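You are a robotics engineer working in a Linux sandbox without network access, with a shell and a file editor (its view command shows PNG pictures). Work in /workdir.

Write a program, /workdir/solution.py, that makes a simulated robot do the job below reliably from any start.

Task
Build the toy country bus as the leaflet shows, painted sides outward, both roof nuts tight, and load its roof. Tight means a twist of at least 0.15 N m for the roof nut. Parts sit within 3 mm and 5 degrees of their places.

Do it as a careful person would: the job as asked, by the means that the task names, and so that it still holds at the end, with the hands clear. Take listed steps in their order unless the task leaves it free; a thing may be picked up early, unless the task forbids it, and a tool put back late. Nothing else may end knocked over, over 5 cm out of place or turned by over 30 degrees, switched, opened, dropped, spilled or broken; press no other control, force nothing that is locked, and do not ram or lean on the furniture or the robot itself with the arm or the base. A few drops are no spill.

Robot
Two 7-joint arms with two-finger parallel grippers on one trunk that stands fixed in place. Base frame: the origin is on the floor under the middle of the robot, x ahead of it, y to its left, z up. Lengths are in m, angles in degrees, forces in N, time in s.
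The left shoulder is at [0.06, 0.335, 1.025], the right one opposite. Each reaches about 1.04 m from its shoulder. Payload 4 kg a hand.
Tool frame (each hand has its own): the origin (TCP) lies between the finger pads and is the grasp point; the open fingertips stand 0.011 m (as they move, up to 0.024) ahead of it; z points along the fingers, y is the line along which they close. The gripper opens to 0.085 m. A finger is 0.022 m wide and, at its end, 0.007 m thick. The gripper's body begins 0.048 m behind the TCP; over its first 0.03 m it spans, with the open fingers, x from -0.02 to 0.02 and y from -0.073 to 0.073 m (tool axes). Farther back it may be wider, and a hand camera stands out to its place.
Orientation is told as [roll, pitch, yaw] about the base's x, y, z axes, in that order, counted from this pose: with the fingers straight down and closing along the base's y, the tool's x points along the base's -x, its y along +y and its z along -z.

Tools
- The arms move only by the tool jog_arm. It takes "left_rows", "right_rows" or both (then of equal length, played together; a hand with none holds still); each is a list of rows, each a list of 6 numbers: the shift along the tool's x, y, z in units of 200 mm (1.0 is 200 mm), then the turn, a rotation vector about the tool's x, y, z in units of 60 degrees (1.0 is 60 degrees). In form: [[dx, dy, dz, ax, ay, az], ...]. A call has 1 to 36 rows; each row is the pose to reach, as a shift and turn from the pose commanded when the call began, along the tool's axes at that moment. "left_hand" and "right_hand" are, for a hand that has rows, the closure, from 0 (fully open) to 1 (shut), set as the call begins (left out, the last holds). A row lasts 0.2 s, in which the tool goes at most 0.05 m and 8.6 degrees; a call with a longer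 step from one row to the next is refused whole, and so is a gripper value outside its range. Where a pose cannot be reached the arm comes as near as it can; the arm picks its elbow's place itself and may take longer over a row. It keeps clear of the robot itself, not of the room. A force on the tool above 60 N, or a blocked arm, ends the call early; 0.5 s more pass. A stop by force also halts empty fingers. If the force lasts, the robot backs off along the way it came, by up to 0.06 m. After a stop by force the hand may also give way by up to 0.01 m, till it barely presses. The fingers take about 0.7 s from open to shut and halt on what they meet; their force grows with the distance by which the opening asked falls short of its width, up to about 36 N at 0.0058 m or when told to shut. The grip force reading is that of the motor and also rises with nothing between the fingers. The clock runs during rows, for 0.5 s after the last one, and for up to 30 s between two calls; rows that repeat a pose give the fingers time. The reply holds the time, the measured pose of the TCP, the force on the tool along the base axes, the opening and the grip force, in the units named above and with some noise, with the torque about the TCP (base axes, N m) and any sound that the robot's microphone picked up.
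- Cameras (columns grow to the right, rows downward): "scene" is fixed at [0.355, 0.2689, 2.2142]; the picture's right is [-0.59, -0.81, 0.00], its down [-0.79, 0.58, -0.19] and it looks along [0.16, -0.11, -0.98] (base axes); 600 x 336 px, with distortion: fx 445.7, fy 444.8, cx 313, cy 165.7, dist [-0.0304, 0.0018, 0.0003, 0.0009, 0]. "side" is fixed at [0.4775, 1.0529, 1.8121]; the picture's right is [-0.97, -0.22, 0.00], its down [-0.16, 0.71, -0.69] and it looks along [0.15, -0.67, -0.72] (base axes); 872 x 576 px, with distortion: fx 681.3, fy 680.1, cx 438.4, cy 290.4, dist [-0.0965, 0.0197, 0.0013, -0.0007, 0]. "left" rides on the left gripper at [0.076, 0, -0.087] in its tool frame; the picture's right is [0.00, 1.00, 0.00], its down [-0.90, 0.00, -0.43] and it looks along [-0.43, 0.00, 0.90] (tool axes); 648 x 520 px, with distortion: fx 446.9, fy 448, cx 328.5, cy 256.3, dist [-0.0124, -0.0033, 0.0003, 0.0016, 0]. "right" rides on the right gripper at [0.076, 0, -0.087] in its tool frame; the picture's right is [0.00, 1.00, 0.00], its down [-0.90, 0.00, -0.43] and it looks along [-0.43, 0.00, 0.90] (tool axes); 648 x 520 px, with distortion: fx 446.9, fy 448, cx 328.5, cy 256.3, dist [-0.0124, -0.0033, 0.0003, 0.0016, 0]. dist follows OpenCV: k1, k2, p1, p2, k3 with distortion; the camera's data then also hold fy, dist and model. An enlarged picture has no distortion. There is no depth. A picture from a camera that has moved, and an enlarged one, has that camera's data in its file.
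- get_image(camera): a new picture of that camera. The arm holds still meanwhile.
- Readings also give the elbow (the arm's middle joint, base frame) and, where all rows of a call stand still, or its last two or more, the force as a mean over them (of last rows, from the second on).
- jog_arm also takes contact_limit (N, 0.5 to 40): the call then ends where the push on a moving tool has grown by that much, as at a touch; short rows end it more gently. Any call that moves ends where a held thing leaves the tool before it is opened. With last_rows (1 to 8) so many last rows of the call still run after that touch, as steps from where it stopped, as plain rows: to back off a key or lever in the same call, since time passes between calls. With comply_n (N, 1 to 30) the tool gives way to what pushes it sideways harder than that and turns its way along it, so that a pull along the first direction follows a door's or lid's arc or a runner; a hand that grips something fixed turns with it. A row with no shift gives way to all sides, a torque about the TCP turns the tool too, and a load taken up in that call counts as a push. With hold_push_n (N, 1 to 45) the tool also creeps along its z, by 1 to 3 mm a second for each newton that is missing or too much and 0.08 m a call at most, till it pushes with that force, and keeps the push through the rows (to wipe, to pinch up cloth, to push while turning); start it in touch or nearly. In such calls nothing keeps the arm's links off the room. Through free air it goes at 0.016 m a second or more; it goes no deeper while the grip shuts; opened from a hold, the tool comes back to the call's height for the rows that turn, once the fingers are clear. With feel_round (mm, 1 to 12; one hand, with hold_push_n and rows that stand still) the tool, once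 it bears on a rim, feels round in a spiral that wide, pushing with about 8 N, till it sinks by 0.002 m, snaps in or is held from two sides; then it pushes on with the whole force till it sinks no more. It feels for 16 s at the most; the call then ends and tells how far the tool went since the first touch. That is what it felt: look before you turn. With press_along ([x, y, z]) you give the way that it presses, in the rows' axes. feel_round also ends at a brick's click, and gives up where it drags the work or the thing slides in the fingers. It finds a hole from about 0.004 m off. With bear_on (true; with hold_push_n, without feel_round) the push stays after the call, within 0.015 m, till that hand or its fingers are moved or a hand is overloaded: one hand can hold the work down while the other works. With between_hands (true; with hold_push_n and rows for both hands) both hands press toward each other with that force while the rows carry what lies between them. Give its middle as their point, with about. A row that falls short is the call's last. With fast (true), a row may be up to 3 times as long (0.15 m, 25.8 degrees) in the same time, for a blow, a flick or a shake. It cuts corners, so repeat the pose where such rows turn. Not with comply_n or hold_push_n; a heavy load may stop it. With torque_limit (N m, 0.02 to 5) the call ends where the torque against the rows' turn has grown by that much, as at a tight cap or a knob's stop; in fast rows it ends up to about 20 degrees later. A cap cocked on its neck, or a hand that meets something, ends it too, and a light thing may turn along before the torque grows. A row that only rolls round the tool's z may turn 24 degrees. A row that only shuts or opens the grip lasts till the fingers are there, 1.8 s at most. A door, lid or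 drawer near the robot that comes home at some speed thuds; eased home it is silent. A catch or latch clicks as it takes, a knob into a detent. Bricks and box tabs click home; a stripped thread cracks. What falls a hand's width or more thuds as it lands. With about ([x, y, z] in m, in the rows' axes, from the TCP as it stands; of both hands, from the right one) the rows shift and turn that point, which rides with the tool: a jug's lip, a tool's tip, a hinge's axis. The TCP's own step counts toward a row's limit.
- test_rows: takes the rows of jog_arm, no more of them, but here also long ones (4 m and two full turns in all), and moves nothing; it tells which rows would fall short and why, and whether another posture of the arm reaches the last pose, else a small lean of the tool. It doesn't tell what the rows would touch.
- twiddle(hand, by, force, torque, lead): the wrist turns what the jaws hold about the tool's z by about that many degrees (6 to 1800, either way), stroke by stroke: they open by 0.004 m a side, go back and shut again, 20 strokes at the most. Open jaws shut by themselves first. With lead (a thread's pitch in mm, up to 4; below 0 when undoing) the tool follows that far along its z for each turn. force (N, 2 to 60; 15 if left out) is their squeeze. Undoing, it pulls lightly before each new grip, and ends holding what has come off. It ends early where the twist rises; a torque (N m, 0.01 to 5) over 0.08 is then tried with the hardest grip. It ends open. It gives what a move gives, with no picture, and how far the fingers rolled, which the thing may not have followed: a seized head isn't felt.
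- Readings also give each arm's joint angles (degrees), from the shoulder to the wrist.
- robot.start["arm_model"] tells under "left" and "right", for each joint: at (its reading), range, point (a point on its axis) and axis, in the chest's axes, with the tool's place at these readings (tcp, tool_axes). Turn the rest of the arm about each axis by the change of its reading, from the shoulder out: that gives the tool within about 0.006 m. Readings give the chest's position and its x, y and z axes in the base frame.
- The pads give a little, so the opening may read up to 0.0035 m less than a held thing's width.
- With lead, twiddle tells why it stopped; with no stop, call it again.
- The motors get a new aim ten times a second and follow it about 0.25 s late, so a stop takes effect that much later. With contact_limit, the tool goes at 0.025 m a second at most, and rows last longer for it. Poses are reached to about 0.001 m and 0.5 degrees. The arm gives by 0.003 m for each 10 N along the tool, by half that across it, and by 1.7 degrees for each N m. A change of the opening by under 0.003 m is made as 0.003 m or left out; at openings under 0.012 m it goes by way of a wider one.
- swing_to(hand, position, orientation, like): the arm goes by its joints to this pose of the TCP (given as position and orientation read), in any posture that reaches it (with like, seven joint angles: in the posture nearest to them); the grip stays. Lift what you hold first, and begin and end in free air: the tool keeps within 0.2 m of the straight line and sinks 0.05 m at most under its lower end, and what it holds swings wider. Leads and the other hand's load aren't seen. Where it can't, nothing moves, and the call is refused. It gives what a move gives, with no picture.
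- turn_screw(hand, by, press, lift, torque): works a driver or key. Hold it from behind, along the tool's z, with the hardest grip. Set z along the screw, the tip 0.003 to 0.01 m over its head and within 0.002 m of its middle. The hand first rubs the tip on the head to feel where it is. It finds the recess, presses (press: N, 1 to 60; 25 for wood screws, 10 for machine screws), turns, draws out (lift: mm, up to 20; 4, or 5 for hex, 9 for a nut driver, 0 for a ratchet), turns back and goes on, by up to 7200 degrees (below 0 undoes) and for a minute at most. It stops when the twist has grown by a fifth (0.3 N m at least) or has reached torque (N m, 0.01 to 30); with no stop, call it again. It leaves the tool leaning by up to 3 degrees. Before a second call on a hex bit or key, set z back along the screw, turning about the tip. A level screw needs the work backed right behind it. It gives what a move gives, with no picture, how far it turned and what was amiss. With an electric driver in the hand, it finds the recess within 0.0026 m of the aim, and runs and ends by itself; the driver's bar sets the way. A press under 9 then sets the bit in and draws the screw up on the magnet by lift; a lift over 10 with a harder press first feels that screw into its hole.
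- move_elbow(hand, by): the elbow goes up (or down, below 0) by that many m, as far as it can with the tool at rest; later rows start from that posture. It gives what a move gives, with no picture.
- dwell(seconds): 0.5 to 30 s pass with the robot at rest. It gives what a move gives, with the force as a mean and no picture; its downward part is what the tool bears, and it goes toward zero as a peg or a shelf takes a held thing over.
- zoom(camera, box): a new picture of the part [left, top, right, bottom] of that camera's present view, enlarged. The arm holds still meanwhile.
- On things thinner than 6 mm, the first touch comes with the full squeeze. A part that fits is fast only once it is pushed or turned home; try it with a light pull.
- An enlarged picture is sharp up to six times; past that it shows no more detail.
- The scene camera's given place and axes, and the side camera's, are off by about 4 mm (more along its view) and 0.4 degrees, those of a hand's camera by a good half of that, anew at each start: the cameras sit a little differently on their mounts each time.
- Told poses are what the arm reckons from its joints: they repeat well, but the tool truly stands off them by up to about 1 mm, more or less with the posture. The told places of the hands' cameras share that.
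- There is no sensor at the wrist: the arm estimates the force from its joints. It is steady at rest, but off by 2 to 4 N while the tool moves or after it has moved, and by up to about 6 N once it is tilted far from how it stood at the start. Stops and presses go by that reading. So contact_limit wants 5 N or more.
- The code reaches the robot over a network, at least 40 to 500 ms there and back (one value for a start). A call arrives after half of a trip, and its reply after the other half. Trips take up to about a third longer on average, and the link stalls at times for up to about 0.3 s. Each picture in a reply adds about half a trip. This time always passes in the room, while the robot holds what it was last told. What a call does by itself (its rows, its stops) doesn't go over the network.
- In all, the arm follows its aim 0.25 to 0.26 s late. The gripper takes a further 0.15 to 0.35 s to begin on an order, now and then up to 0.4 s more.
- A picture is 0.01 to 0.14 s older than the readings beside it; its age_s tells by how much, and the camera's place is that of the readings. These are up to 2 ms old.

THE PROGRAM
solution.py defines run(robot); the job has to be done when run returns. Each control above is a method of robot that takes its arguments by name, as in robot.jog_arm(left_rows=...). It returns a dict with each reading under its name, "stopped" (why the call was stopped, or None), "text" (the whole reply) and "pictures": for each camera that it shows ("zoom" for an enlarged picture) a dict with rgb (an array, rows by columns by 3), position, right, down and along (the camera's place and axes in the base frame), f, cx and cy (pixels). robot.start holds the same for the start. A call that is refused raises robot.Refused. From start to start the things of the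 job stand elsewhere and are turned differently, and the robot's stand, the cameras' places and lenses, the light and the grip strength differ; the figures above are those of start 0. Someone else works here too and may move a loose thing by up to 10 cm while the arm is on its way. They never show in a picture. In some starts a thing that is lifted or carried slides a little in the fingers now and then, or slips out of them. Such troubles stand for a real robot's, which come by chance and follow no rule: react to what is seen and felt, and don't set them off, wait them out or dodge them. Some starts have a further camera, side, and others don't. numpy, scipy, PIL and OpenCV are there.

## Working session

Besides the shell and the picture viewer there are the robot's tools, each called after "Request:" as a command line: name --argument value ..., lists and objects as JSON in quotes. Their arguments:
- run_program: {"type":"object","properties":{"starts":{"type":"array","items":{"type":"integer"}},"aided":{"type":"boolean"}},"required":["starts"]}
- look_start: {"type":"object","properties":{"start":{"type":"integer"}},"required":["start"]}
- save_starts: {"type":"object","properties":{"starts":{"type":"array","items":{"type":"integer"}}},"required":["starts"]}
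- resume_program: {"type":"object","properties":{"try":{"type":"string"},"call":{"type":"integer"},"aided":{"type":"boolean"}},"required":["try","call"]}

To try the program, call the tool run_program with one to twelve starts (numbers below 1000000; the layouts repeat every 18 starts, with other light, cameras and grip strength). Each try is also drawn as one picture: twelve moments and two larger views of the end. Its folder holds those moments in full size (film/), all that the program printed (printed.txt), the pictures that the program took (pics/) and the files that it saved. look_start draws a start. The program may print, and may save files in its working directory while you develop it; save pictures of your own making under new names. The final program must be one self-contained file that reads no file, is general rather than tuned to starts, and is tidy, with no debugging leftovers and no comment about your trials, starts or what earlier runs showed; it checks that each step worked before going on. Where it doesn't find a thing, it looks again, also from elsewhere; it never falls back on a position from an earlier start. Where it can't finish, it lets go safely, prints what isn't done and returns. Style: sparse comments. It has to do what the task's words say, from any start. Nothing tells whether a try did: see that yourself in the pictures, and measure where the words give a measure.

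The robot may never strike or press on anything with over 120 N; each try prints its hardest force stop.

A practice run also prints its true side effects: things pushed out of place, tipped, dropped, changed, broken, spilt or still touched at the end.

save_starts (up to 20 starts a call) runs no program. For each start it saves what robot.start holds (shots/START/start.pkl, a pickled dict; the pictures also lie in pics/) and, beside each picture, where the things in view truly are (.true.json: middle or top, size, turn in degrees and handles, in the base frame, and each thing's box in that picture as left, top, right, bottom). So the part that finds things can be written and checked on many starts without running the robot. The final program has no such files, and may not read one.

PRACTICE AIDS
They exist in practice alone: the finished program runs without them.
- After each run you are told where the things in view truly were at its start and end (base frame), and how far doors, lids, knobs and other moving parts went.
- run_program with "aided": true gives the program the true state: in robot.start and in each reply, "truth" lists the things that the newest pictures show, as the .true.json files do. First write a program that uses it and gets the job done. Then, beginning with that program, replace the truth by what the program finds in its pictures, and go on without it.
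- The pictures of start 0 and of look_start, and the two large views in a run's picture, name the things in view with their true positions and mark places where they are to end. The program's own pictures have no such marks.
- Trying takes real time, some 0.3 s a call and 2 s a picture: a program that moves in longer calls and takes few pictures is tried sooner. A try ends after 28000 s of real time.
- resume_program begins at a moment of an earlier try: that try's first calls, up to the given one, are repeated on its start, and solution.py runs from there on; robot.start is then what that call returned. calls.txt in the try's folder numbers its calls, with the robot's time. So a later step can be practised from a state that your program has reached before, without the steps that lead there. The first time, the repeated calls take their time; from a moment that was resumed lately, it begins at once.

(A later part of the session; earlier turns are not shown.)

View /workdir/v/s.jpg

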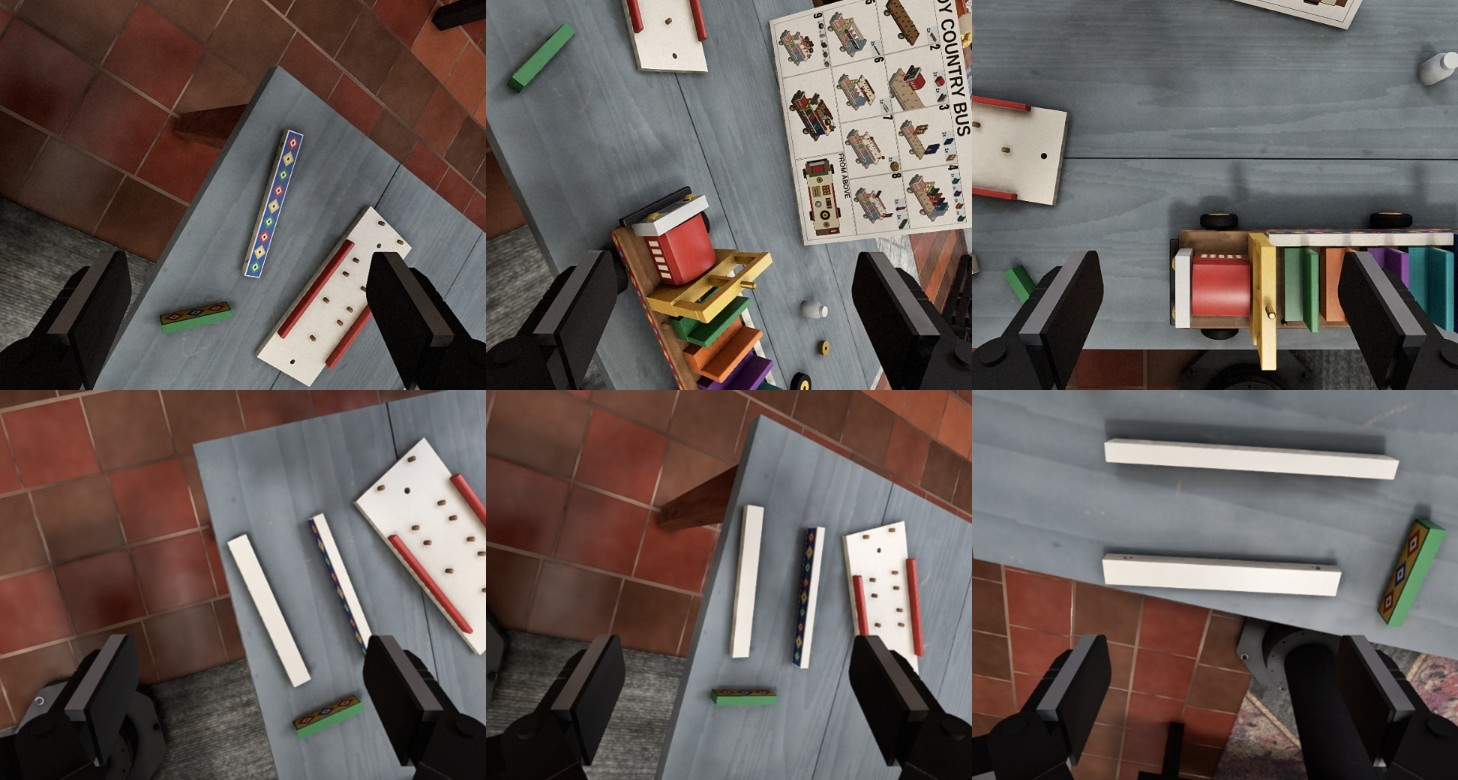

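```bash
cd /workdir; wc -l src/*.py dev/*.py; cat src/p0_head.py src/p1_shapes.py
```

```text
    73 src/p0_head.py
   142 src/p1_shapes.py
    82 src/p2_models.py
   119 src/p3_fit.py
   175 src/p4_arm.py
   182 src/p5_find.py
   165 src/p6_plan.py
   201 src/p7_bench.py
   290 src/p8_job.py
    63 dev/base.py
    97 dev/bundle.py
    30 dev/calib.py
    70 dev/dry.py
    12 dev/e1.py
    26 dev/e10.py
    28 dev/e2.py
    19 dev/e3.py
    34 dev/e4.py
    44 dev/e5.py
    19 dev/e6.py
    15 dev/e7.py
     5 dev/e8.py
    18 dev/e9.py
     4 dev/ed.py
    18 dev/grect.py
    10 dev/held.py
    77 dev/hook.py
    35 dev/lib.py
    23 dev/mosaic.py
    17 dev/ortho.py
    20 dev/rect.py
    12 dev/sh.py
    18 dev/sheet.py
     9 dev/t1.py
    31 dev/t2.py
    38 dev/t3.py
    21 dev/t4.py
    30 dev/t5.py
    11 dev/t6.py
    17 dev/t7.py
    23 dev/t8.py
  2323 total
"""Builds the toy country bus: finds the parts with the hand cameras, fits them in the
leaflet's order, tightens the roof nuts and loads the roof."""
import collections
import functools
import itertools

import cv2
import numpy as np
from numpy.linalg import inv
from scipy.optimize import least_squares
from scipy.spatial import ConvexHull
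from scipy.spatial.transform import Rotation

MM = 1e-3
UP = np.array([0.0, 0.0, 1.0])
HANDS = ('left', 'right')


# ---------------------------------------------------------------- frames

def unit(v):
    v = np.asarray(v, float)
    return v / np.maximum(np.linalg.norm(v, axis=-1, keepdims=True), 1e-12)


def frame(position=(0, 0, 0), axes=None):
    T = np.eye(4)
    T[:3, 3] = position
    if axes is not None:
        T[:3, :3] = axes
    return T


def turn(axis, degrees):
    return frame(axes=Rotation.from_euler(axis, degrees, degrees=True).as_matrix())


def upright(x, y, z, yaw):
    return frame((x, y, z)) @ turn('z', yaw)


def raised(T, height):
    return frame(height * UP) @ T


def apply(T, points):
    return np.asarray(points) @ T[:3, :3].T + T[:3, 3]


def twist(step):
    return frame(step[:3], Rotation.from_rotvec(step[3:]).as_matrix())


def untwist(T):
    return np.r_[T[:3, 3], Rotation.from_matrix(T[:3, :3]).as_rotvec()]


def gap(A, B):
    """Distance (m) and angle (degrees) between two poses."""
    step = untwist(inv(A) @ B)
    return np.linalg.norm(step[:3]), np.degrees(np.linalg.norm(step[3:]))


def yaw_of(T):
    return np.degrees(np.arctan2(T[1, 0], T[0, 0]))


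def wrap(degrees):
    return (degrees + 180) % 360 - 180


def spread(mm, degrees):
    return np.r_[np.ones(3) * mm * MM, np.radians(np.ones(3) * degrees)]


# ---------------------------------------------------------------- shapes (given in mm)

class Solid:
    """A convex piece. A decal is a flat patch of paint that faces one way."""

    def __init__(self, points, paint=None, bevel=0.0, decal=None):
        self.points = points = np.array(points, float) * MM
        self.paint, self.bevel, self.decal = paint, bevel * MM, decal
        self.hull = hull = ConvexHull(points)
        self.planes, face = np.unique(hull.equations.round(6) + 0.0, axis=0, return_inverse=True)
        self.edges = [(*points[np.delete(corners, k)], self.planes[face[i], :3], self.planes[face[j], :3])
                      for i, corners in enumerate(hull.simplices)
                      for k, j in enumerate(hull.neighbors[i]) if face[i] < face[j]]
        self.middle = (points.min(0) + points.max(0)) / 2
        self.radius = np.linalg.norm(points - self.middle, axis=1).max()

    def holds(self, points):
        return (points @ self.planes[:, :3].T + self.planes[:, 3]).max(-1) < 0

    def moved(self, T):
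        return Solid(apply(T, self.points) / MM, self.paint, self.bevel / MM,
                     None if self.decal is None else T[:3, :3] @ self.decal)

    def scatter(self, spacing):
        """Points strewn over the surface, with their normals."""
        chance = np.random.default_rng(1)
        corners = self.points[self.hull.simplices]
        area = np.linalg.norm(np.cross(corners[:, 1] - corners[:, 0], corners[:, 2] - corners[:, 0]), axis=1) / 2
        face = np.searchsorted(area.cumsum(), np.arange(0.5 * spacing ** 2, area.sum(), spacing ** 2))
        shares = chance.dirichlet((1, 1, 1), len(face))
        return np.einsum('ij,ijk->ik', shares, corners[face]), self.hull.equations[face, :3]

    def sample(self, spacing):
        """Points along the edges and, more thinly, on the faces."""
        edges = [np.linspace(a, b, int(np.linalg.norm(b - a) / spacing) + 2)[1:-1] for a, b, _, _ in self.edges]
        return np.vstack([self.points, self.scatter(2 * spacing)[0], *edges])


def box(x, y, z, paint=None, bevel=0.0, decal=None):
    x, y, z = [(-s, s) if np.isscalar(s) else s for s in (x, y, z)]
    return Solid(list(itertools.product(x, y, z)), paint, bevel, decal)


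def lathe(centre, profile, paint=None, axis=2, sides=16, decal=None):
    """A body turned about an axis, from (place along the axis, radius) pairs."""
    angles = (np.arange(sides) + 0.5) * 2 * np.pi / sides
    rings = [np.insert(np.c_[np.cos(angles), np.sin(angles)] * r + centre, axis, h, axis=1) for h, r in profile]
    return Solid(np.vstack(rings), paint, decal=decal)


def disc(centre, z, radius, paint):
    return lathe(centre, [(z, radius), (z + 0.05, radius)], paint, sides=20, decal=(0, 0, 1))


def peg(x, y, z):
    return lathe((x, y), [(z, 3), (z + 7.5, 3), (z + 9, 1.6)], 'peg', sides=12)


def stud(z):
    return lathe((0, 0), [(z, 2.95), (z + 15, 2.95), (z + 16, 2.0)], 'brass', sides=12)


class Shape:
    """Solids in a part's own frame: x to the bus's rear, z up, origin between its holes.

    mark is the paint that tells the part's front from its back."""

    def __init__(self, solids, spacing=2.5, mark=None):
        self.solids, self.mark = solids, mark
        self.body = [s for s in solids if s.decal is None]
        self.points = np.vstack([s.points for s in self.body])
        self.middle = (self.points.min(0) + self.points.max(0)) / 2
        self.radius = np.linalg.norm(self.points - self.middle, axis=1).max()
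        rows = []
        for owner, solid in enumerate(self.body + [s for s in solids if s.decal is not None]):
            for a, b, n1, n2 in solid.edges:
                length = np.linalg.norm(b - a)
                if solid.decal is not None:
                    if max(n1 @ solid.decal, n2 @ solid.decal) < 0.99:
                        continue
                    n1 = n2 = np.array(solid.decal, float)
                count = max(1, int(length / (spacing * MM)) - 1)
                inset = solid.bevel * (n1 + n2) / (1 + n1 @ n2)
                smooth = solid.decal is None and n1 @ n2 > 0.85
                for k in range(count):
                    rows.append(np.r_[a + (b - a) * (k + 1) / (count + 1) - inset, unit(b - a), n1, n2,
                                      solid.bevel, smooth, min(1.0, length / (spacing * MM)), owner])
        self.edge = np.array(rows)

    def skin(self):
        """Points on the outer surface, their normals and their paints."""
        spacing = np.sqrt(ConvexHull(self.points).area / 900)
        points, normals, paints = [], [], []
        for solid in filter(lambda s: s.paint, self.solids):
            p, n = solid.scatter(spacing)
            bare = ~np.any([other.holds(p + 0.025 * MM * n) for other in self.solids], axis=0)
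            points, normals, paints = points + [p[bare]], normals + [n[bare]], paints + [solid.paint] * bare.sum()
        return np.vstack(points), np.vstack(normals), np.array(paints)

    def cloud(self):
        return np.vstack([solid.sample(5 * MM) for solid in self.body])

    def holds(self, points):
        return np.any([solid.holds(points) for solid in self.body], axis=0)

    def outline(self, eye):
        """Points, directions and weights of the edges that face an eye given in this frame."""
        centre, along, n1, n2 = np.split(self.edge[:, :12], 4, axis=1)
        bevel, smooth, weight, owner = self.edge[:, 12:].T
        ray = unit(eye - centre)
        face1, face2 = (ray * n1).sum(1), (ray * n2).sum(1)
        rim = (face1 > 0) != (face2 > 0)
        crease = (face1 > 0) & (face2 > 0) & (smooth == 0)
        outward = unit(np.cross(along, ray))
        outward *= np.sign((outward * (n1 + n2)).sum(1))[:, None]
        points = centre + bevel[:, None] * np.where(rim[:, None], outward, unit(n1 + n2))
        keep = (rim | crease) & (np.abs((along * ray).sum(1)) < 0.97)
        keep[keep] = ~hidden(self.body, points[keep], eye, -0.15 * MM, owner[keep])
        return points[keep], along[keep], (weight * np.where(crease & (bevel > 0), 0.3, 1.0))[keep]


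def hidden(solids, points, eye, margin, owner=-1):
    """Which points have one of the solids between them and the eye."""
    ray = eye - points
    reach = unit(ray)
    blocked = np.zeros(len(points), bool)
    for k, solid in enumerate(solids):
        offset = solid.middle - points
        miss = (offset ** 2).sum(1) - np.maximum((offset * reach).sum(1), 0) ** 2
        near = np.flatnonzero((miss < (solid.radius + 2 * abs(margin)) ** 2) & ~blocked & (owner != k))
        if len(near):
            room = margin - solid.planes[:, 3] - points[near] @ solid.planes[:, :3].T
            rate = ray[near] @ solid.planes[:, :3].T
            t = room / np.where(np.abs(rate) < 1e-12, 1e-12, rate)
            enter = np.where(rate <= -1e-12, t, 0).max(1)
            leave = np.where(rate > -1e-12, t, 1).min(1)
            blocked[near] = enter < leave
    return blocked
```

```bash
cd /workdir; cat src/p2_models.py src/p3_fit.py
```

```text
SEAT_X = dict(green=-45.5, orange=-3.5, purple=38.5, teal=80.5)
SCREEN_X, TAIL_X, BOARD_X, BOARD_Y = -84.5, 122.5, 19.0, 45.0
DECK_PEGS = ([(-158.6, -20), (-158.6, 20), (-135.6, 0), (-108.6, 0), (155.5, 14), (155.5, 38)]
             + [(x, y) for x in (SCREEN_X, TAIL_X) for y in (-30, 30)]
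             + [(x, y) for x in SEAT_X.values() for y in (-22, 22)]
             + [(BOARD_X + x, y) for x in (-74.5, 74.5) for y in (-BOARD_Y, BOARD_Y)])
ROOF_PEGS = [(-122, -25), (-122, 25), (-58, 22), (-34, 22), (-58, -22), (-34, -22),
             (2, 24), (26, 24), (12, -22), (66, 0)]
ROOF_HOLES, ROOF_TOP = (-96.7, 110.3), 8.5


# The leaflet's steps: each part with what it stands on and its place there (mm, degrees).
STEPS = [('bonnet', 'chassis', (-122.1, 0, 0, 0)), ('grille', 'chassis', (-158.6, 0, 0, 0)),
         ('tailboard', 'chassis', (TAIL_X, 0, 0, 0)), ('windscreen', 'chassis', (SCREEN_X, 0, 0, 0)),
         *[(f'{paint} seat', 'chassis', (x, 0, 0, 0)) for paint, x in SEAT_X.items()],
         ('board', 'chassis', (BOARD_X, BOARD_Y, 0, 180)), ('board', 'chassis', (BOARD_X, -BOARD_Y, 0, 0)),
         ('roof', 'chassis', (SCREEN_X - ROOF_HOLES[0], 0, 88, 0)),
         *[('nut', 'roof', (x, 0, ROOF_TOP, 0)) for x in ROOF_HOLES],
         ('ladder', 'chassis', (155.5, 26, 0, 0)), ('crest', 'roof', (-122.2, 0, ROOF_TOP, 0)),
         ('wheel', 'roof', (66.2, 0, ROOF_TOP, 0)), ('churn', 'roof', (12.1, -22, ROOF_TOP, 0)),
         ('suitcase', 'roof', (14.1, 24, ROOF_TOP, 0)), ('oranges', 'roof', (-46, 22, ROOF_TOP, 0)),
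         ('sack', 'roof', (-46, -22, ROOF_TOP, 0))]
ROUND = ('nut', 'wheel', 'churn')
ALIKE_BOTH_WAYS = ('bonnet', 'ladder', 'suitcase', 'oranges', 'sack')


def seat(paint):
    return Shape([box(13, 37, (0, 20), paint), box((5, 13), 37, (20, 49.5), paint, 2.0)])


def make_shapes():
    arch = [(28, 28), (24.2, 34.5), (14, 39.3), (0, 41)]
    shapes = {
        'chassis': Shape(
            [box((-167.2, 168.2), 52, (-11.5, 0), 'wood'), box((-160, 150), 35, (-30, -12), 'black')]
            + [lathe((x, -28), [(s * 55.5, 19.5), (s * 58, 22), (s * 66, 22), (s * 68, 19.5)], 'black', axis=1, sides=24)
               for x in (-123, 74.5) for s in (-1, 1)]
            + [peg(x, y, 0) for x, y in DECK_PEGS], spacing=3.0),
        'bonnet': Shape([box(28, 28, (0, 28), 'red'), Solid([(x, s * y, z) for x in (-27.7, 27.7) for s in (-1, 1) for y, z in arch], 'red')]),
        'grille': Shape([box(7, 34, (0, 42), 'grey'), box((-17, -7), 45, (0.5, 10), 'black', 1.5)]
                        + [lathe((y, 28), [(-10, 5), (-7, 7)], 'yellow', axis=0) for y in (-22, 22)]),
        'windscreen': Shape(
            [box(8, 50, (0, 44), 'yellow'), box(6, 50, (78, 88), 'yellow', 1.0), stud(88),
             lathe((-22, 32), [(8, 12), (12, 12)], 'black', axis=0)]
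            + [box(5, y, (44, 78), 'yellow', 1.0) for y in ((-50, -40), (40, 50))] + [box(4.5, 3, (44, 78), 'yellow', 1.0)],
            mark='black'),
        'tailboard': Shape([box(8, 50, (0, 88), 'blue'), stud(88),
                            box((8, 8.05), 44, (8, 80), 'not blue', decal=(1, 0, 0))], mark='not blue'),
        'board': Shape([box(93.5, 6, (0, 22), 'cream'),
                        box(92, (-6.05, -6), (1, 21), 'not cream', decal=(0, -1, 0))], mark='not cream'),
        'roof': Shape(
            [box((-130, 129.4), 56, (0, ROOF_TOP), 'cream')] + [box((-72.7, 86.7), y, (ROOF_TOP, 22.6), 'red', 1.0) for y in ((-55.7, -49.6), (49.6, 55.7))]
            + [peg(x, y, ROOF_TOP) for x, y in ROOF_PEGS] + [disc((x, 0), ROOF_TOP, 3.7, 'black') for x in ROOF_HOLES], spacing=3.0),
        'nut': Shape([lathe((0, 0), [(2.5, 13), (12, 13)], 'brass', sides=12), lathe((0, 0), [(0, 7), (2.5, 7)], 'black'),
                      disc((0, 0), 12, 3.4, 'black')]),
        'ladder': Shape([box(11, 20, (0, 14), 'red')]
                        + [box(4, y, (14, 104), 'red', 1.0) for y in ((-19, -13), (13, 19))]
                        + [box(3, 13, (z - 2.5, z + 2.5), 'cream', 1.0) for z in (30, 52, 74, 96)]),
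        'crest': Shape([box(6, 42, (0, 22), 'green'),
                        box((-6.05, -6), 40, (2, 20), 'not green', decal=(-1, 0, 0))], mark='not green'),
        'wheel': Shape([lathe((0, 0), [(0, 22), (14, 22)], 'black', sides=24),
                        disc((0, 0), 14, 12.6, 'yellow'), disc((0, 0), 14.05, 3.5, 'black')]),
        'churn': Shape([lathe((0, 0), [(0, 13.8), (29, 13.8), (36.5, 9)], 'grey'),
                        lathe((0, 0), [(36.5, 9.2), (42.7, 9.2)], 'grey')]),
        'suitcase': Shape([box(24, 10, (0, 34), 'brown')]
                          + [box(x, 10.3, (2, 34.2), 'cream') for x in ((-16, -12), (12, 16))]),
        'oranges': Shape([box(21, 16, (0, 22), 'peg')]
                         + [lathe((x, y), [(22, 6.2), (25, 5.4), (27.3, 3.1), (28.2, 0.5)], 'orange', sides=8)
                            for x in (-13, 0, 13) for y in (-7.2, 7.2)]),
        'sack': Shape([box(21, 14, (0, 13), 'tan'), box(24, 17, (12.5, 30.5), 'tan', 7.5)]
                      + [box(17, y, (31, 31.05), 'green', decal=(0, 0, 1)) for y in ((-6.5, -3.5), (3.5, 6.5))]),
        'table': Shape([box(350, 550, (-30, 0), 'table')], spacing=8.0),
        'leaflet': Shape([Solid([(x, y, z) for x in (-210, 210) for y, z in ((0, 0), (0, 5), (148, 262), (151, 260))], 'paper'),
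                          box(210, (5, 190), (0, 3))], spacing=6.0),
    }
    shapes.update({f'{paint} seat': seat(paint) for paint in SEAT_X})
    return shapes


SHAPES = make_shapes()


# ---------------------------------------------------------------- pictures and edge fitting

class View:
    """A picture, freed of distortion, with its camera's pose and the things that may block it."""

    def __init__(self, picture, mount=np.eye(4)):
        self.rgb = picture['rgb']
        self.K = np.array([[picture['f'], 0, picture['cx']],
                           [0, picture.get('fy', picture['f']), picture['cy']], [0, 0, 1.0]])
        if 'dist' in picture:
            self.rgb = cv2.undistort(self.rgb, self.K, np.array(picture['dist'], float))
        axes = Rotation.from_matrix(np.c_[picture['right'], picture['down'], picture['along']])
        self.told = frame(picture['position'], axes.as_matrix())
        self.pose = self.told @ mount
        self.size = np.array(self.rgb.shape[1::-1])
        self.tone = np.log(self.rgb.astype(np.float32) + 40)
        self.blockers = []

    @property
    def eye(self):
        return self.pose[:3, 3]

    def project(self, points):
        local = apply(inv(self.pose), points)
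        return (local / np.maximum(local[..., 2:], 1e-3)) @ self.K[:2].T

    def cast(self, pixel, z):
        """Where a pixel's ray meets the level z."""
        ray = self.pose[:3, :3] @ np.linalg.solve(self.K, np.r_[pixel, 1])
        return self.eye + ray * (z - self.eye[2]) / min(ray[2], -1e-3)

    def sees(self, points, others=()):
        pixels = self.project(points)
        seen = ((pixels > 6) & (pixels < self.size - 7)).all(1)
        for shape, T in [*self.blockers, *others]:
            back = inv(T)
            seen[seen] = ~hidden(shape.body, apply(back, points[seen]), apply(back, self.eye), 0.0)
        return seen


class Profiles:
    """Edge strength across a shape's outline in one view, and how the outline moves with the pose."""

    def __init__(self, view, shape, T, basis, sigma, others):
        points, along, weight = shape.outline(apply(inv(T), view.eye))
        points, along = apply(T, points), along @ T[:3, :3].T
        seen = view.sees(points, others)
        points, along, self.weight = points[seen], along[seen], weight[seen]
        self.points, self.count = points, len(points)
        if not self.count:
            return
        pixels = view.project(points)
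        tangent = unit(view.project(points + 1e-4 * along) - pixels)
        normal = tangent @ np.array([[0, 1.0], [-1.0, 0]])
        shift = np.stack([((view.project(points + 1e-5 * axis) - pixels) * normal).sum(1) / 1e-5
                          for axis in basis[:3, :3].T], 1)
        self.J = np.c_[shift, np.cross(apply(inv(basis), points), shift)]
        self.doubt = np.median(np.linalg.norm(self.J * sigma, axis=1))
        self.step = max(0.5, self.doubt / 6)
        self.offsets = np.arange(-30, 31) * self.step
        tone = cv2.GaussianBlur(view.tone, (0, 0), max(0.7, self.step))
        lines = 0
        for slide in (-1.5, 0, 1.5):
            grid = (pixels + slide * tangent)[:, None] + self.offsets[None, :, None] * normal[:, None]
            lines = lines + cv2.remap(tone, grid.astype(np.float32), None, cv2.INTER_LINEAR,
                                      borderMode=cv2.BORDER_REPLICATE) / 3
        slope = np.linalg.norm(np.gradient(lines, axis=1), axis=2) / self.step * max(1.0, self.step)
        strength = slope ** 2 / (slope ** 2 + 0.04 ** 2)
        left, mid, right = slope[:, :-2], slope[:, 1:-1], slope[:, 2:]
        peak = (mid > left) & (mid >= right)
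        self.peaks = np.pad(np.where(peak, strength[:, 1:-1], 0), ((0, 0), (1, 1)))
        bend = np.minimum(left - 2 * mid + right, -1e-9)
        self.places = self.offsets + np.pad(np.where(peak, (left - right) / (2 * bend), 0), ((0, 0), (1, 1))) * self.step

    def score(self, steps):
        blurred = cv2.GaussianBlur(self.peaks.astype(np.float32), (13, 1), 1.6)
        index = np.clip(np.rint(steps @ self.J.T / self.step).astype(int) + 30, 0, 60)
        return np.minimum(blurred, 0.25)[np.arange(self.count), index] @ self.weight

    def pull(self, step, width):
        """For each sample, the offset to the edges near it and the trust in that."""
        miss = self.places - (self.J @ step)[:, None]
        share = self.peaks * np.exp(-0.5 * (miss / (width * self.step)) ** 2)
        total = share.sum(1)
        return (share * miss).sum(1) / np.maximum(total, 1e-9), total / (total + 0.15)


def fit(shape, T, views, sigma, others=(), axes=None):
    """Moves the pose T until the shape's edges lie on those in the views.

    sigma is the doubt in T along and about the axes (the base's if left out).
    Returns the pose and the share of the outline that found an edge."""
    chance = np.random.default_rng(0)
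    basis = frame(apply(T, shape.middle), axes)
    total, quality = np.zeros(6), 0.0
    for scale in (1.0, 0.35, 0.1, 0.0):
        now = basis @ twist(total) @ inv(basis) @ T
        centre = basis @ frame(total[:3])
        sets = [Profiles(view, shape, now, centre, sigma * scale, others) for view in views]
        sets = [s for s in sets if s.count > 4]
        if not sets:
            return T, 0.0
        step = np.zeros(6)
        if max(s.doubt for s in sets) > 0.8:
            steps = chance.normal(size=(2500, 6)) * sigma * scale
            steps[0] = 0
            step = steps[np.argmax(sum(s.score(steps) for s in sets))]
        for width in (3.0, 2.5, 2.0, 1.5, 1.5, 1.5):
            H, g = np.diag(sigma ** -2.0), -(total + step) / sigma ** 2
            for s in sets:
                miss, trust = s.pull(step, width)
                w = trust * s.weight / (2.5 * s.step) ** 2
                H, g = H + s.J.T @ (s.J * w[:, None]), g + s.J.T @ (w * miss)
            step = step + np.linalg.solve(H, g)
        quality = sum(s.pull(step, 2.0)[1] @ s.weight for s in sets) / sum(s.weight.sum() for s in sets) / 0.87
        total = np.r_[total[:3] + step[:3], untwist(twist(step) @ twist(total))[3:]]
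    return basis @ twist(total) @ inv(basis) @ T, quality
```

```bash
cd /workdir; cat src/p4_arm.py src/p5_find.py
```

```text
# ---------------------------------------------------------------- the arms

DOWN = np.diag([-1.0, 1.0, -1.0, 1.0])
CAMERA = frame(np.array([75.8, 0, -86.75]) * MM) @ turn('y', -25.48) @ turn('z', 90)
WIDE = 85 * MM
UPPER_ARM, FOREARM, WRIST = 0.4208, 0.3143, 0.3095
STRETCH = UPPER_ARM + FOREARM - 5 * MM


class Trouble(Exception):
    """A step that did not work out."""


def tool_pose(position, yaw, lean=(0, 0)):
    """The hand pointing down, rolled by yaw, then tipped by a level rotation vector (degrees)."""
    return twist(np.r_[position, np.radians(lean), 0]) @ turn('z', yaw) @ DOWN


def fingertip(width):
    """How far the fingertips stand ahead of the TCP at this opening."""
    return np.sqrt((57.15 * MM) ** 2 - (width / 2 - 5 * MM) ** 2) - 32.5 * MM


def open_pads():
    half, tip = 42.65, fingertip(85.3 * MM) / MM
    profile = [(10.85, tip - 37.1), (10.85, tip - 4), (10.3, tip - 2), (8.85, tip - 0.55), (6.85, tip)]
    return Shape([Solid([(s * x, side * (half + y), z) for x, z in profile for s in (-1, 1) for y in layer])
                  for side in (-1, 1) for layer in ((0, 1.5), (1.5, 6.7))], spacing=1.5)


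@functools.lru_cache(None)
def gripper(millimetres):
    """The hand's solids in the tool frame at an opening."""
    h, t = millimetres / 2, fingertip(millimetres * MM) / MM
    links = [(11.0, [(h, t), (h + 7, t), (h + 7, t - 37.5), (h, t - 37.5)]),
             (7.5, [(h + 6, t - 6), (h + 13.5, t - 15), (h + 13.5, t - 38), (h + 6, t - 38)]),
             (14.5, [(h + 6, t - 36), (h + 15, t - 33), (h + 33, t - 41), (h + 33, t - 56), (h + 3, t - 50)]),
             (15.0, [(h + 34, t - 42), (h + 20, t - 50), (45, -96), (68, -96), (max(66, h + 34), -68)]),
             (19.5, [(h + 2, t - 38), (h + 15, t - 38), (h + 15, t - 52), (22, -90), (4, -90), (h + 1, t - 48)])]
    fingers = [Solid([(s * x, side * y, z) for y, z in profile for s in (-1, 1)])
               for x, profile in links for side in (-1, 1)]
    camera = Solid([(x, y, z) for x, z in ((58, -93), (88, -80), (104, -110), (85, -140), (30, -140)) for y in (-19, 19)])
    return Shape(fingers + [
        box(22, 40, (-100, -47)), lathe((0, 0), [(-140, 41), (-76, 41)]), box((-58, -28), 19, (-126, -81)), camera,
        lathe((0, 0), [(-360, 50), (-140, 50)]), box((0, 90), 48, (-200, -133))], spacing=1000)


class Arm:
    def __init__(self, robot, hand):
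        self.robot, self.hand = robot, hand
        self.side = 1 if hand == 'left' else -1
        self.shoulder = np.array(robot.start['chest position']) + robot.start['arm_model'][hand]['point'][1]
        self.note(robot.start)
        self.aim, self.readings = self.pose, 1
        self.mount, self.bias = np.eye(4), np.eye(4)
        self.held, self.grip, self.span = None, None, None

    def note(self, reply):
        turned = Rotation.from_euler('xyz', reply[f'{self.hand}_orientation'], degrees=True)
        self.pose = frame(reply[f'{self.hand}_position'], turned.as_matrix()) @ DOWN
        self.width = reply[f'{self.hand}_gripper_width']
        self.roll = reply[f'{self.hand}_joint angles'][6]
        self.force = np.array(reply[f'{self.hand}_ft_force'])

    @property
    def tool(self):
        """The tool's pose as the camera's data tell it, which differs a little from the readings."""
        return self.pose @ self.bias

    def attitude(self, T):
        """The yaw and lean that tool_pose takes, with the yaw within the last joint's travel."""
        axis = np.cross(-UP, T[:3, 2])
        lean = unit(axis) * np.arctan2(np.linalg.norm(axis), -T[2, 2])
        middle = 180 + self.bearing(T) - (self.side * self.roll if T is self.aim else 0)
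        yaw = yaw_of(twist(np.r_[0, 0, 0, -lean]) @ T @ DOWN)
        return middle + wrap(yaw - middle), np.degrees(lean[:2])

    def bearing(self, T):
        x, y, _ = T[:3, 3] - WRIST * T[:3, 2] - self.shoulder
        return np.degrees(np.arctan2(y, x))

    def slack(self, T):
        """How far the pose lies within this arm's reach (m); below zero it is out of reach."""
        reach = T[:3, 3] - WRIST * T[:3, 2] - self.shoulder
        distance = np.linalg.norm(reach)
        slack = STRETCH - distance
        if slack < 0:
            return slack
        ahead = reach / distance
        along = (UPPER_ARM ** 2 - FOREARM ** 2 + distance ** 2) / (2 * distance)
        elbow = along * ahead + np.sqrt(max(UPPER_ARM ** 2 - along ** 2, 0)) * unit(UP - ahead[2] * ahead)
        bend = np.degrees(np.arccos(np.clip(unit(reach - elbow) @ T[:3, 2], -1, 1)))
        roll = abs(self.attitude(T)[0] - 180 - self.bearing(T))
        return min(slack, (110 - bend) * 3 * MM, (135 - roll) * 3 * MM, distance - 0.33)

    def ease(self, T):
        """The slack at a pose and at the height that it is entered from."""
        slack = self.slack(raised(T, 30 * MM))
        return min(slack, self.slack(T)) if slack > -15 * MM else slack

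    def within(self, T):
        """The pose, drawn level toward the shoulder if it is too far off."""
        reach = T[:3, 3] - WRIST * T[:3, 2] - self.shoulder
        level = np.sqrt(max(STRETCH ** 2 - reach[2] ** 2, 0))
        return frame(unit(reach * (1, 1, 0)) * min(0, level - np.hypot(*reach[:2]))) @ T

    def viewpoint(self, eye, target):
        """The easiest pose that puts the camera at eye, looking at the target."""
        along = unit(np.subtract(target, eye))
        right = unit(np.cross(along, (1, 0, 0.01)))
        camera = frame(eye, np.c_[right, np.cross(along, right), along])
        poses = [camera @ turn('z', roll) @ inv(CAMERA) for roll in range(0, 360, 15)]
        return max(poses, key=lambda T: min(self.slack(T), 30 * MM) + 0.002 * T[0, 0] - 0.03 * T[2, 2])

    def line(self, start, goal, step=45 * MM):
        """Poses from one to the other in steps that a row can take."""
        (yaw0, lean0), (yaw1, lean1) = self.attitude(start), self.attitude(goal)
        swing = np.hypot(yaw1 - yaw0, np.linalg.norm(lean1 - lean0))
        shift = goal[:3, 3] - start[:3, 3]
        count = int(max(np.linalg.norm(shift) / step, swing / 7.5)) + 1
        return [tool_pose(start[:3, 3] + s * shift, yaw0 + s * (yaw1 - yaw0), lean0 + s * (lean1 - lean0))
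                for s in np.arange(1, count + 1) / count]

    def follow(self, poses, opening=None, **options):
        """Runs through the poses. Returns why it ended early, or None."""
        if opening is not None:
            options[f'{self.hand}_hand'] = float(np.clip(1 - opening / WIDE, 0, 1))
        count = next((k for k, T in enumerate(poses) if k == 36 or (k and gap(self.aim, T)[1] > 165)), len(poses))
        rows = [(untwist(inv(self.aim) @ T) / np.repeat([0.2, np.pi / 3], 3)).tolist() for T in poses[:count]]
        reply = self.robot.jog_arm(**{f'{self.hand}_rows': rows}, **options)
        self.note(reply)
        stopped = reply['stopped'] or ('out of reach' if 'out of reach' in reply['text'] else None)
        if stopped:
            self.aim, self.readings = self.pose, 0
            return stopped
        self.aim = poses[count - 1]
        return self.follow(poses[count:], **options) if count < len(poses) else None

    def glide(self, goal, opening=None, step=45 * MM, **options):
        poses = self.line(self.aim, goal @ inv(self.bias), step)
        return self.follow([self.within(T) for T in poses], opening, **options)

    def settle(self):
        """In free air, draws the reckoned command toward the readings; a stop leaves it unsure."""
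        self.readings += 1
        self.aim = self.aim @ twist(untwist(inv(self.aim) @ self.pose) * max(0.15, 1 / (self.readings + 0.3)))

    def jaws(self, opening):
        self.follow([self.aim], opening)
        return self.width

    def picture(self):
        return self.robot.get_image(camera=self.hand)['pictures'][self.hand]

    def view(self, picture):
        """The picture as a view that knows where this hand was."""
        view = View(picture, self.mount)
        view.tool = view.told @ inv(CAMERA)
        view.blockers = [(Shape(gripper(round(self.width / MM)).body[:10], spacing=1000), view.tool)]
        return view

    def look(self):
        view = self.view(self.picture())
        self.bias = inv(self.pose) @ view.tool
        return view

    def calibrate(self, pictures):
        """Finds how the camera sits on its mount from where the open fingers show."""
        views = [View(picture) for picture in pictures]
        for view in views:
            view.pose = CAMERA
        shift, _ = fit(open_pads(), np.eye(4), views, spread(1.9, 0.2))
        self.mount = inv(CAMERA) @ inv(shift) @ CAMERA


# ---------------------------------------------------------------- finding things by colour and outline

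# Hue, saturation and log brightness, in a picture balanced so that the table top reads TABLE_TONE,
# then the spreads of saturation, hue (as a distance in the colour plane) and brightness.
TABLE_TONE = np.array([0.84, 0.93, 1.0])
PAINTS = dict(
    table=(210, 0.16, -0.05, 0.05, 0.025, 0.3), shadow=(203, 0.13, -0.8, 0.04, 0.025, 0.35),
    red=(2, 0.6, 0.05, 0.13, 0.06, 0.5), orange=(25, 0.53, 0.15, 0.12, 0.06, 0.4),
    yellow=(45, 0.44, 0.1, 0.13, 0.05, 0.45), brass=(41, 0.45, -0.2, 0.11, 0.05, 0.55),
    wood=(31, 0.33, 0.25, 0.07, 0.04, 0.3), peg=(28, 0.43, -0.35, 0.1, 0.05, 0.55),
    tan=(44, 0.28, -0.05, 0.09, 0.05, 0.5), brown=(13, 0.39, -0.55, 0.1, 0.05, 0.55),
    green=(137, 0.37, -0.3, 0.12, 0.07, 0.55), teal=(186, 0.52, -0.25, 0.13, 0.05, 0.55),
    blue=(223, 0.55, -0.15, 0.11, 0.05, 0.6), purple=(270, 0.41, -0.35, 0.12, 0.06, 0.55),
    cream=(190, 0.035, 0.45, 0.05, 0.03, 0.3), paper=(25, 0.08, 0.35, 0.07, 0.04, 0.3),
    grey=(210, 0.06, 0.35, 0.045, 0.025, 0.3), black=(0, 0.02, -1.7, 0.18, 0.15, 0.5))


def silhouette(view, shape, T, grow=0):
    mask = np.zeros(view.rgb.shape[:2], np.uint8)
    for solid in shape.body:
        pixels = np.clip(view.project(apply(T, solid.points)), -4000, 4000)
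        cv2.fillConvexPoly(mask, cv2.convexHull(np.rint(pixels).astype(np.int32)), 1)
    return cv2.dilate(mask, np.ones((2 * grow + 1,) * 2, np.uint8)) > 0


def table_grid(table, step, inset=10 * MM):
    """Places on the table top, in rows from its near edge."""
    x, y, _ = SHAPES['table'].points.max(0) - inset
    return apply(table, np.stack(np.meshgrid(np.arange(-x, x, step), np.arange(-y, y, step), 0, indexing='ij'), -1)[:, :, 0])


def on_table(table, points, inset=0.0):
    return (np.abs(apply(inv(table), points)[..., :2]) < SHAPES['table'].points.max(0)[:2] - inset).all(-1)


class Colours:
    """How much each pixel of a view speaks for a paint rather than for the table or anything else."""

    def __init__(self, view, table):
        self.view = view
        self.open = np.ones(view.rgb.shape[:2], bool)
        for shape, T in view.blockers:
            self.open &= ~silhouette(view, shape, T, 3)
        self.ground = silhouette(view, SHAPES['table'], table)
        rgb = cv2.GaussianBlur(view.rgb.astype(np.float32), (0, 0), 0.8) + 4
        index, usable = self.index(table_grid(table, 8 * MM)[:50].reshape(-1, 3))
        tones = np.log(rgb.reshape(-1, 3)[index[usable]])
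        tones = np.c_[tones - tones.mean(1, keepdims=True), tones.mean(1) / 8]
        mode = max(tones[::20], key=lambda tone: (np.linalg.norm(tones - tone, axis=1) < 0.03).sum())
        mode = tones[np.linalg.norm(tones - mode, axis=1) < 0.04].mean(0)
        rgb *= TABLE_TONE / np.exp(mode[:3] + 8 * mode[3])
        value = rgb.max(2)
        self.chroma = (rgb @ np.exp(2j * np.pi * np.arange(3) / 3) / value).astype(np.complex64)
        self.value = np.log(value)
        self.plain = TABLE_TONE @ np.exp(2j * np.pi * np.arange(3) / 3)
        self.rest = np.logaddexp(np.logaddexp(self.density('table') - 0.7, self.density('shadow') - 3), -2.0)
        self.maps = {}

    def density(self, paint):
        hue, saturation, value, *widths = PAINTS[paint]
        off = self.chroma * np.exp(-1j * np.radians(hue)) - saturation
        far = sum((d / w) ** 2 for d, w in zip((off.real, off.imag, self.value - value), widths))
        return -0.5 * far - np.log(15.7 * np.prod(widths))

    def evidence(self, paint):
        if paint not in self.maps:
            if paint.startswith('not '):
                odds = np.minimum(-self.evidence(paint[4:]), -self.evidence('table'))
            else:
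                odds = np.tanh((self.density(paint) - (0 if paint == 'table' else self.rest)).ravel() / 2)
            self.maps[paint] = odds.astype(np.float32)
        return self.maps[paint]

    def index(self, points):
        """Each point's pixel, and whether that shows anything not yet accounted for."""
        pixels = np.rint(self.view.project(points)).astype(int)
        inside = ((pixels >= 0) & (pixels < self.view.size)).all(-1)
        index = np.where(inside, pixels[..., 1] * self.view.size[0] + pixels[..., 0], 0)
        return index, inside & self.open.ravel()[index]


def colour_score(sights, shape, rotation, places, count=None, only=None):
    """How well the paints agree with the views, for a shape turned so and put at each of the places.

    Returns the summed evidence and its mean."""
    points, normals, paints = shape.skin
    total, weight = np.zeros(len(places)), np.zeros(len(places))
    for sight in sights:
        eye = (sight.view.eye - places.mean(0)) @ rotation
        facing = (unit(eye - points) * normals).sum(1)
        keep = np.flatnonzero((facing > 0.1) & (paints == (only or paints)))
        stride = max(1, len(keep) // count) if count else 1
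        keep = keep[::stride] if count else keep[~hidden(shape.body, points[keep], eye, -0.1 * MM)]
        index, usable = sight.index(places[:, None] + points[keep] @ rotation.T)
        share = usable * facing[keep] * stride / np.linalg.norm(eye) / (paints == (only or paints)).sum()
        for paint in set(paints[keep]):
            columns = paints[keep] == paint
            total += (sight.evidence(paint)[index[:, columns]] * share[:, columns]).sum(1)
        weight += share.sum(1)
    return total, total / (weight + 0.2)


def apron_score(sights, shape, T):
    """How far the thing's surroundings look like bare table."""
    total, weight = 0.0, 40.0
    for sight in sights:
        ring = silhouette(sight.view, shape, T, 6) & ~silhouette(sight.view, shape, T, 2) & sight.open & sight.ground
        total, weight = total + (np.abs(sight.chroma[ring] - sight.plain) < 0.12).sum() * 2 - ring.sum(), weight + ring.sum()
    return total / weight


def mark_score(sights, shape, T):
    """How much better the shape's mark shows as it stands than turned half round."""
    ahead, behind = [colour_score(sights, shape, U[:3, :3], U[None, :3, 3], only=shape.mark)[1][0]
                     for U in (T, T @ turn('z', 180))]
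    return ahead - behind


def suspects(sights, shape, rest, table, count):
    """The places on the table where the shape's chief paint shows most."""
    points, _, paints = shape.skin
    paint = max(sorted(set(paints)), key=list(paints).count)
    step = 4 * MM
    grid, heat = table_grid(table, step), 0
    for height in np.percentile(apply(rest, points[paints == paint])[:, 2], (35, 70, 97)):
        grid[..., 2] = height
        total, weight = 0, 0.5
        for sight in sights:
            index, usable = sight.index(grid)
            usable &= sight.ground.ravel()[index]
            total, weight = total + usable * (sight.evidence(paint)[index] + 1) / 2, weight + usable
        heat = heat + (total / weight) ** 2
    width = 0.3 * shape.radius / step
    heat = cv2.GaussianBlur(heat, (0, 0), width) - 0.8 * cv2.GaussianBlur(heat, (0, 0), 3 * width)
    for _ in range(count):
        best = np.unravel_index(heat.argmax(), heat.shape)
        if heat[best] < 0.01:
            return
        yield grid[best] * (1, 1, 0)
        heat[np.linalg.norm(grid - grid[best], axis=2) < 0.8 * shape.radius] = 0


def sweep(sights, shape, T, step, yaws):
    """For each turn of the pose about its middle, the level shift at which the colours agree best."""
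    offsets = np.array(list(itertools.product(np.arange(-5, 6) * step, np.arange(-5, 6) * step, [0])))
    middle = frame(apply(T, shape.middle))
    tries = []
    for yaw in yaws:
        U = middle @ turn('z', yaw) @ inv(middle) @ T
        sums, means = colour_score(sights, shape, U[:3, :3], offsets + U[:3, 3], 70)
        tries.append((sums.max(), means[sums.argmax()], frame(offsets[sums.argmax()]) @ U))
    return sorted(tries, key=lambda t: -t[0])


def judge(sights, shape, T, others):
    """Fits a guessed pose to the edges and rates it by them, its colours and its surroundings."""
    views, step = [s.view for s in sights], max(3 * MM, shape.radius / 15)
    doubt = np.r_[step, step, 1 * MM, np.radians([0.2, 0.2, 4])]
    T, _ = fit(shape, T, views, doubt, others)
    T, quality = fit(shape, T, views, doubt / 3, others)
    colours = colour_score(sights, shape, T[:3, :3], T[None, :3, 3])[1][0]
    return quality + colours + 0.5 * apron_score(sights, shape, T), T


def search(sights, shape, rest, table, others, yaws):
    """The likely poses of a shape that lies on the table as rest has it, best first, with their merit."""
    rest = frame(table[2, 3] * UP - apply(rest, shape.middle) * (1, 1, 0) - apply(rest, shape.points)[:, 2].min() * UP) @ rest
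    step = max(2 * MM, shape.radius / 15)
    guesses = []
    for place in suspects(sights, shape, rest, table, 6):
        near = [s for s in sights if s.index(apply(frame(place) @ rest, shape.points))[1].any()]
        tries = sweep(near, shape, frame(place) @ rest, step, yaws)
        flipped = [t for t in tries if gap(t[2], tries[0][2])[1] > 135]
        for _, score, T in tries[:1] + flipped[:1]:
            for share in (1, 0.5) if score > -0.2 else ():
                _, score, T = sweep(near, shape, T, share * step, np.arange(-2, 3) * 3 * share)[0]
            if on_table(table, apply(T, shape.middle)):
                guesses.append((score, T, near))
    guesses = sorted(guesses, key=lambda g: -g[0])[:6]
    return sorted((judge(near, shape, T, others) for score, T, near in guesses if score > 0), key=lambda f: -f[0])
```

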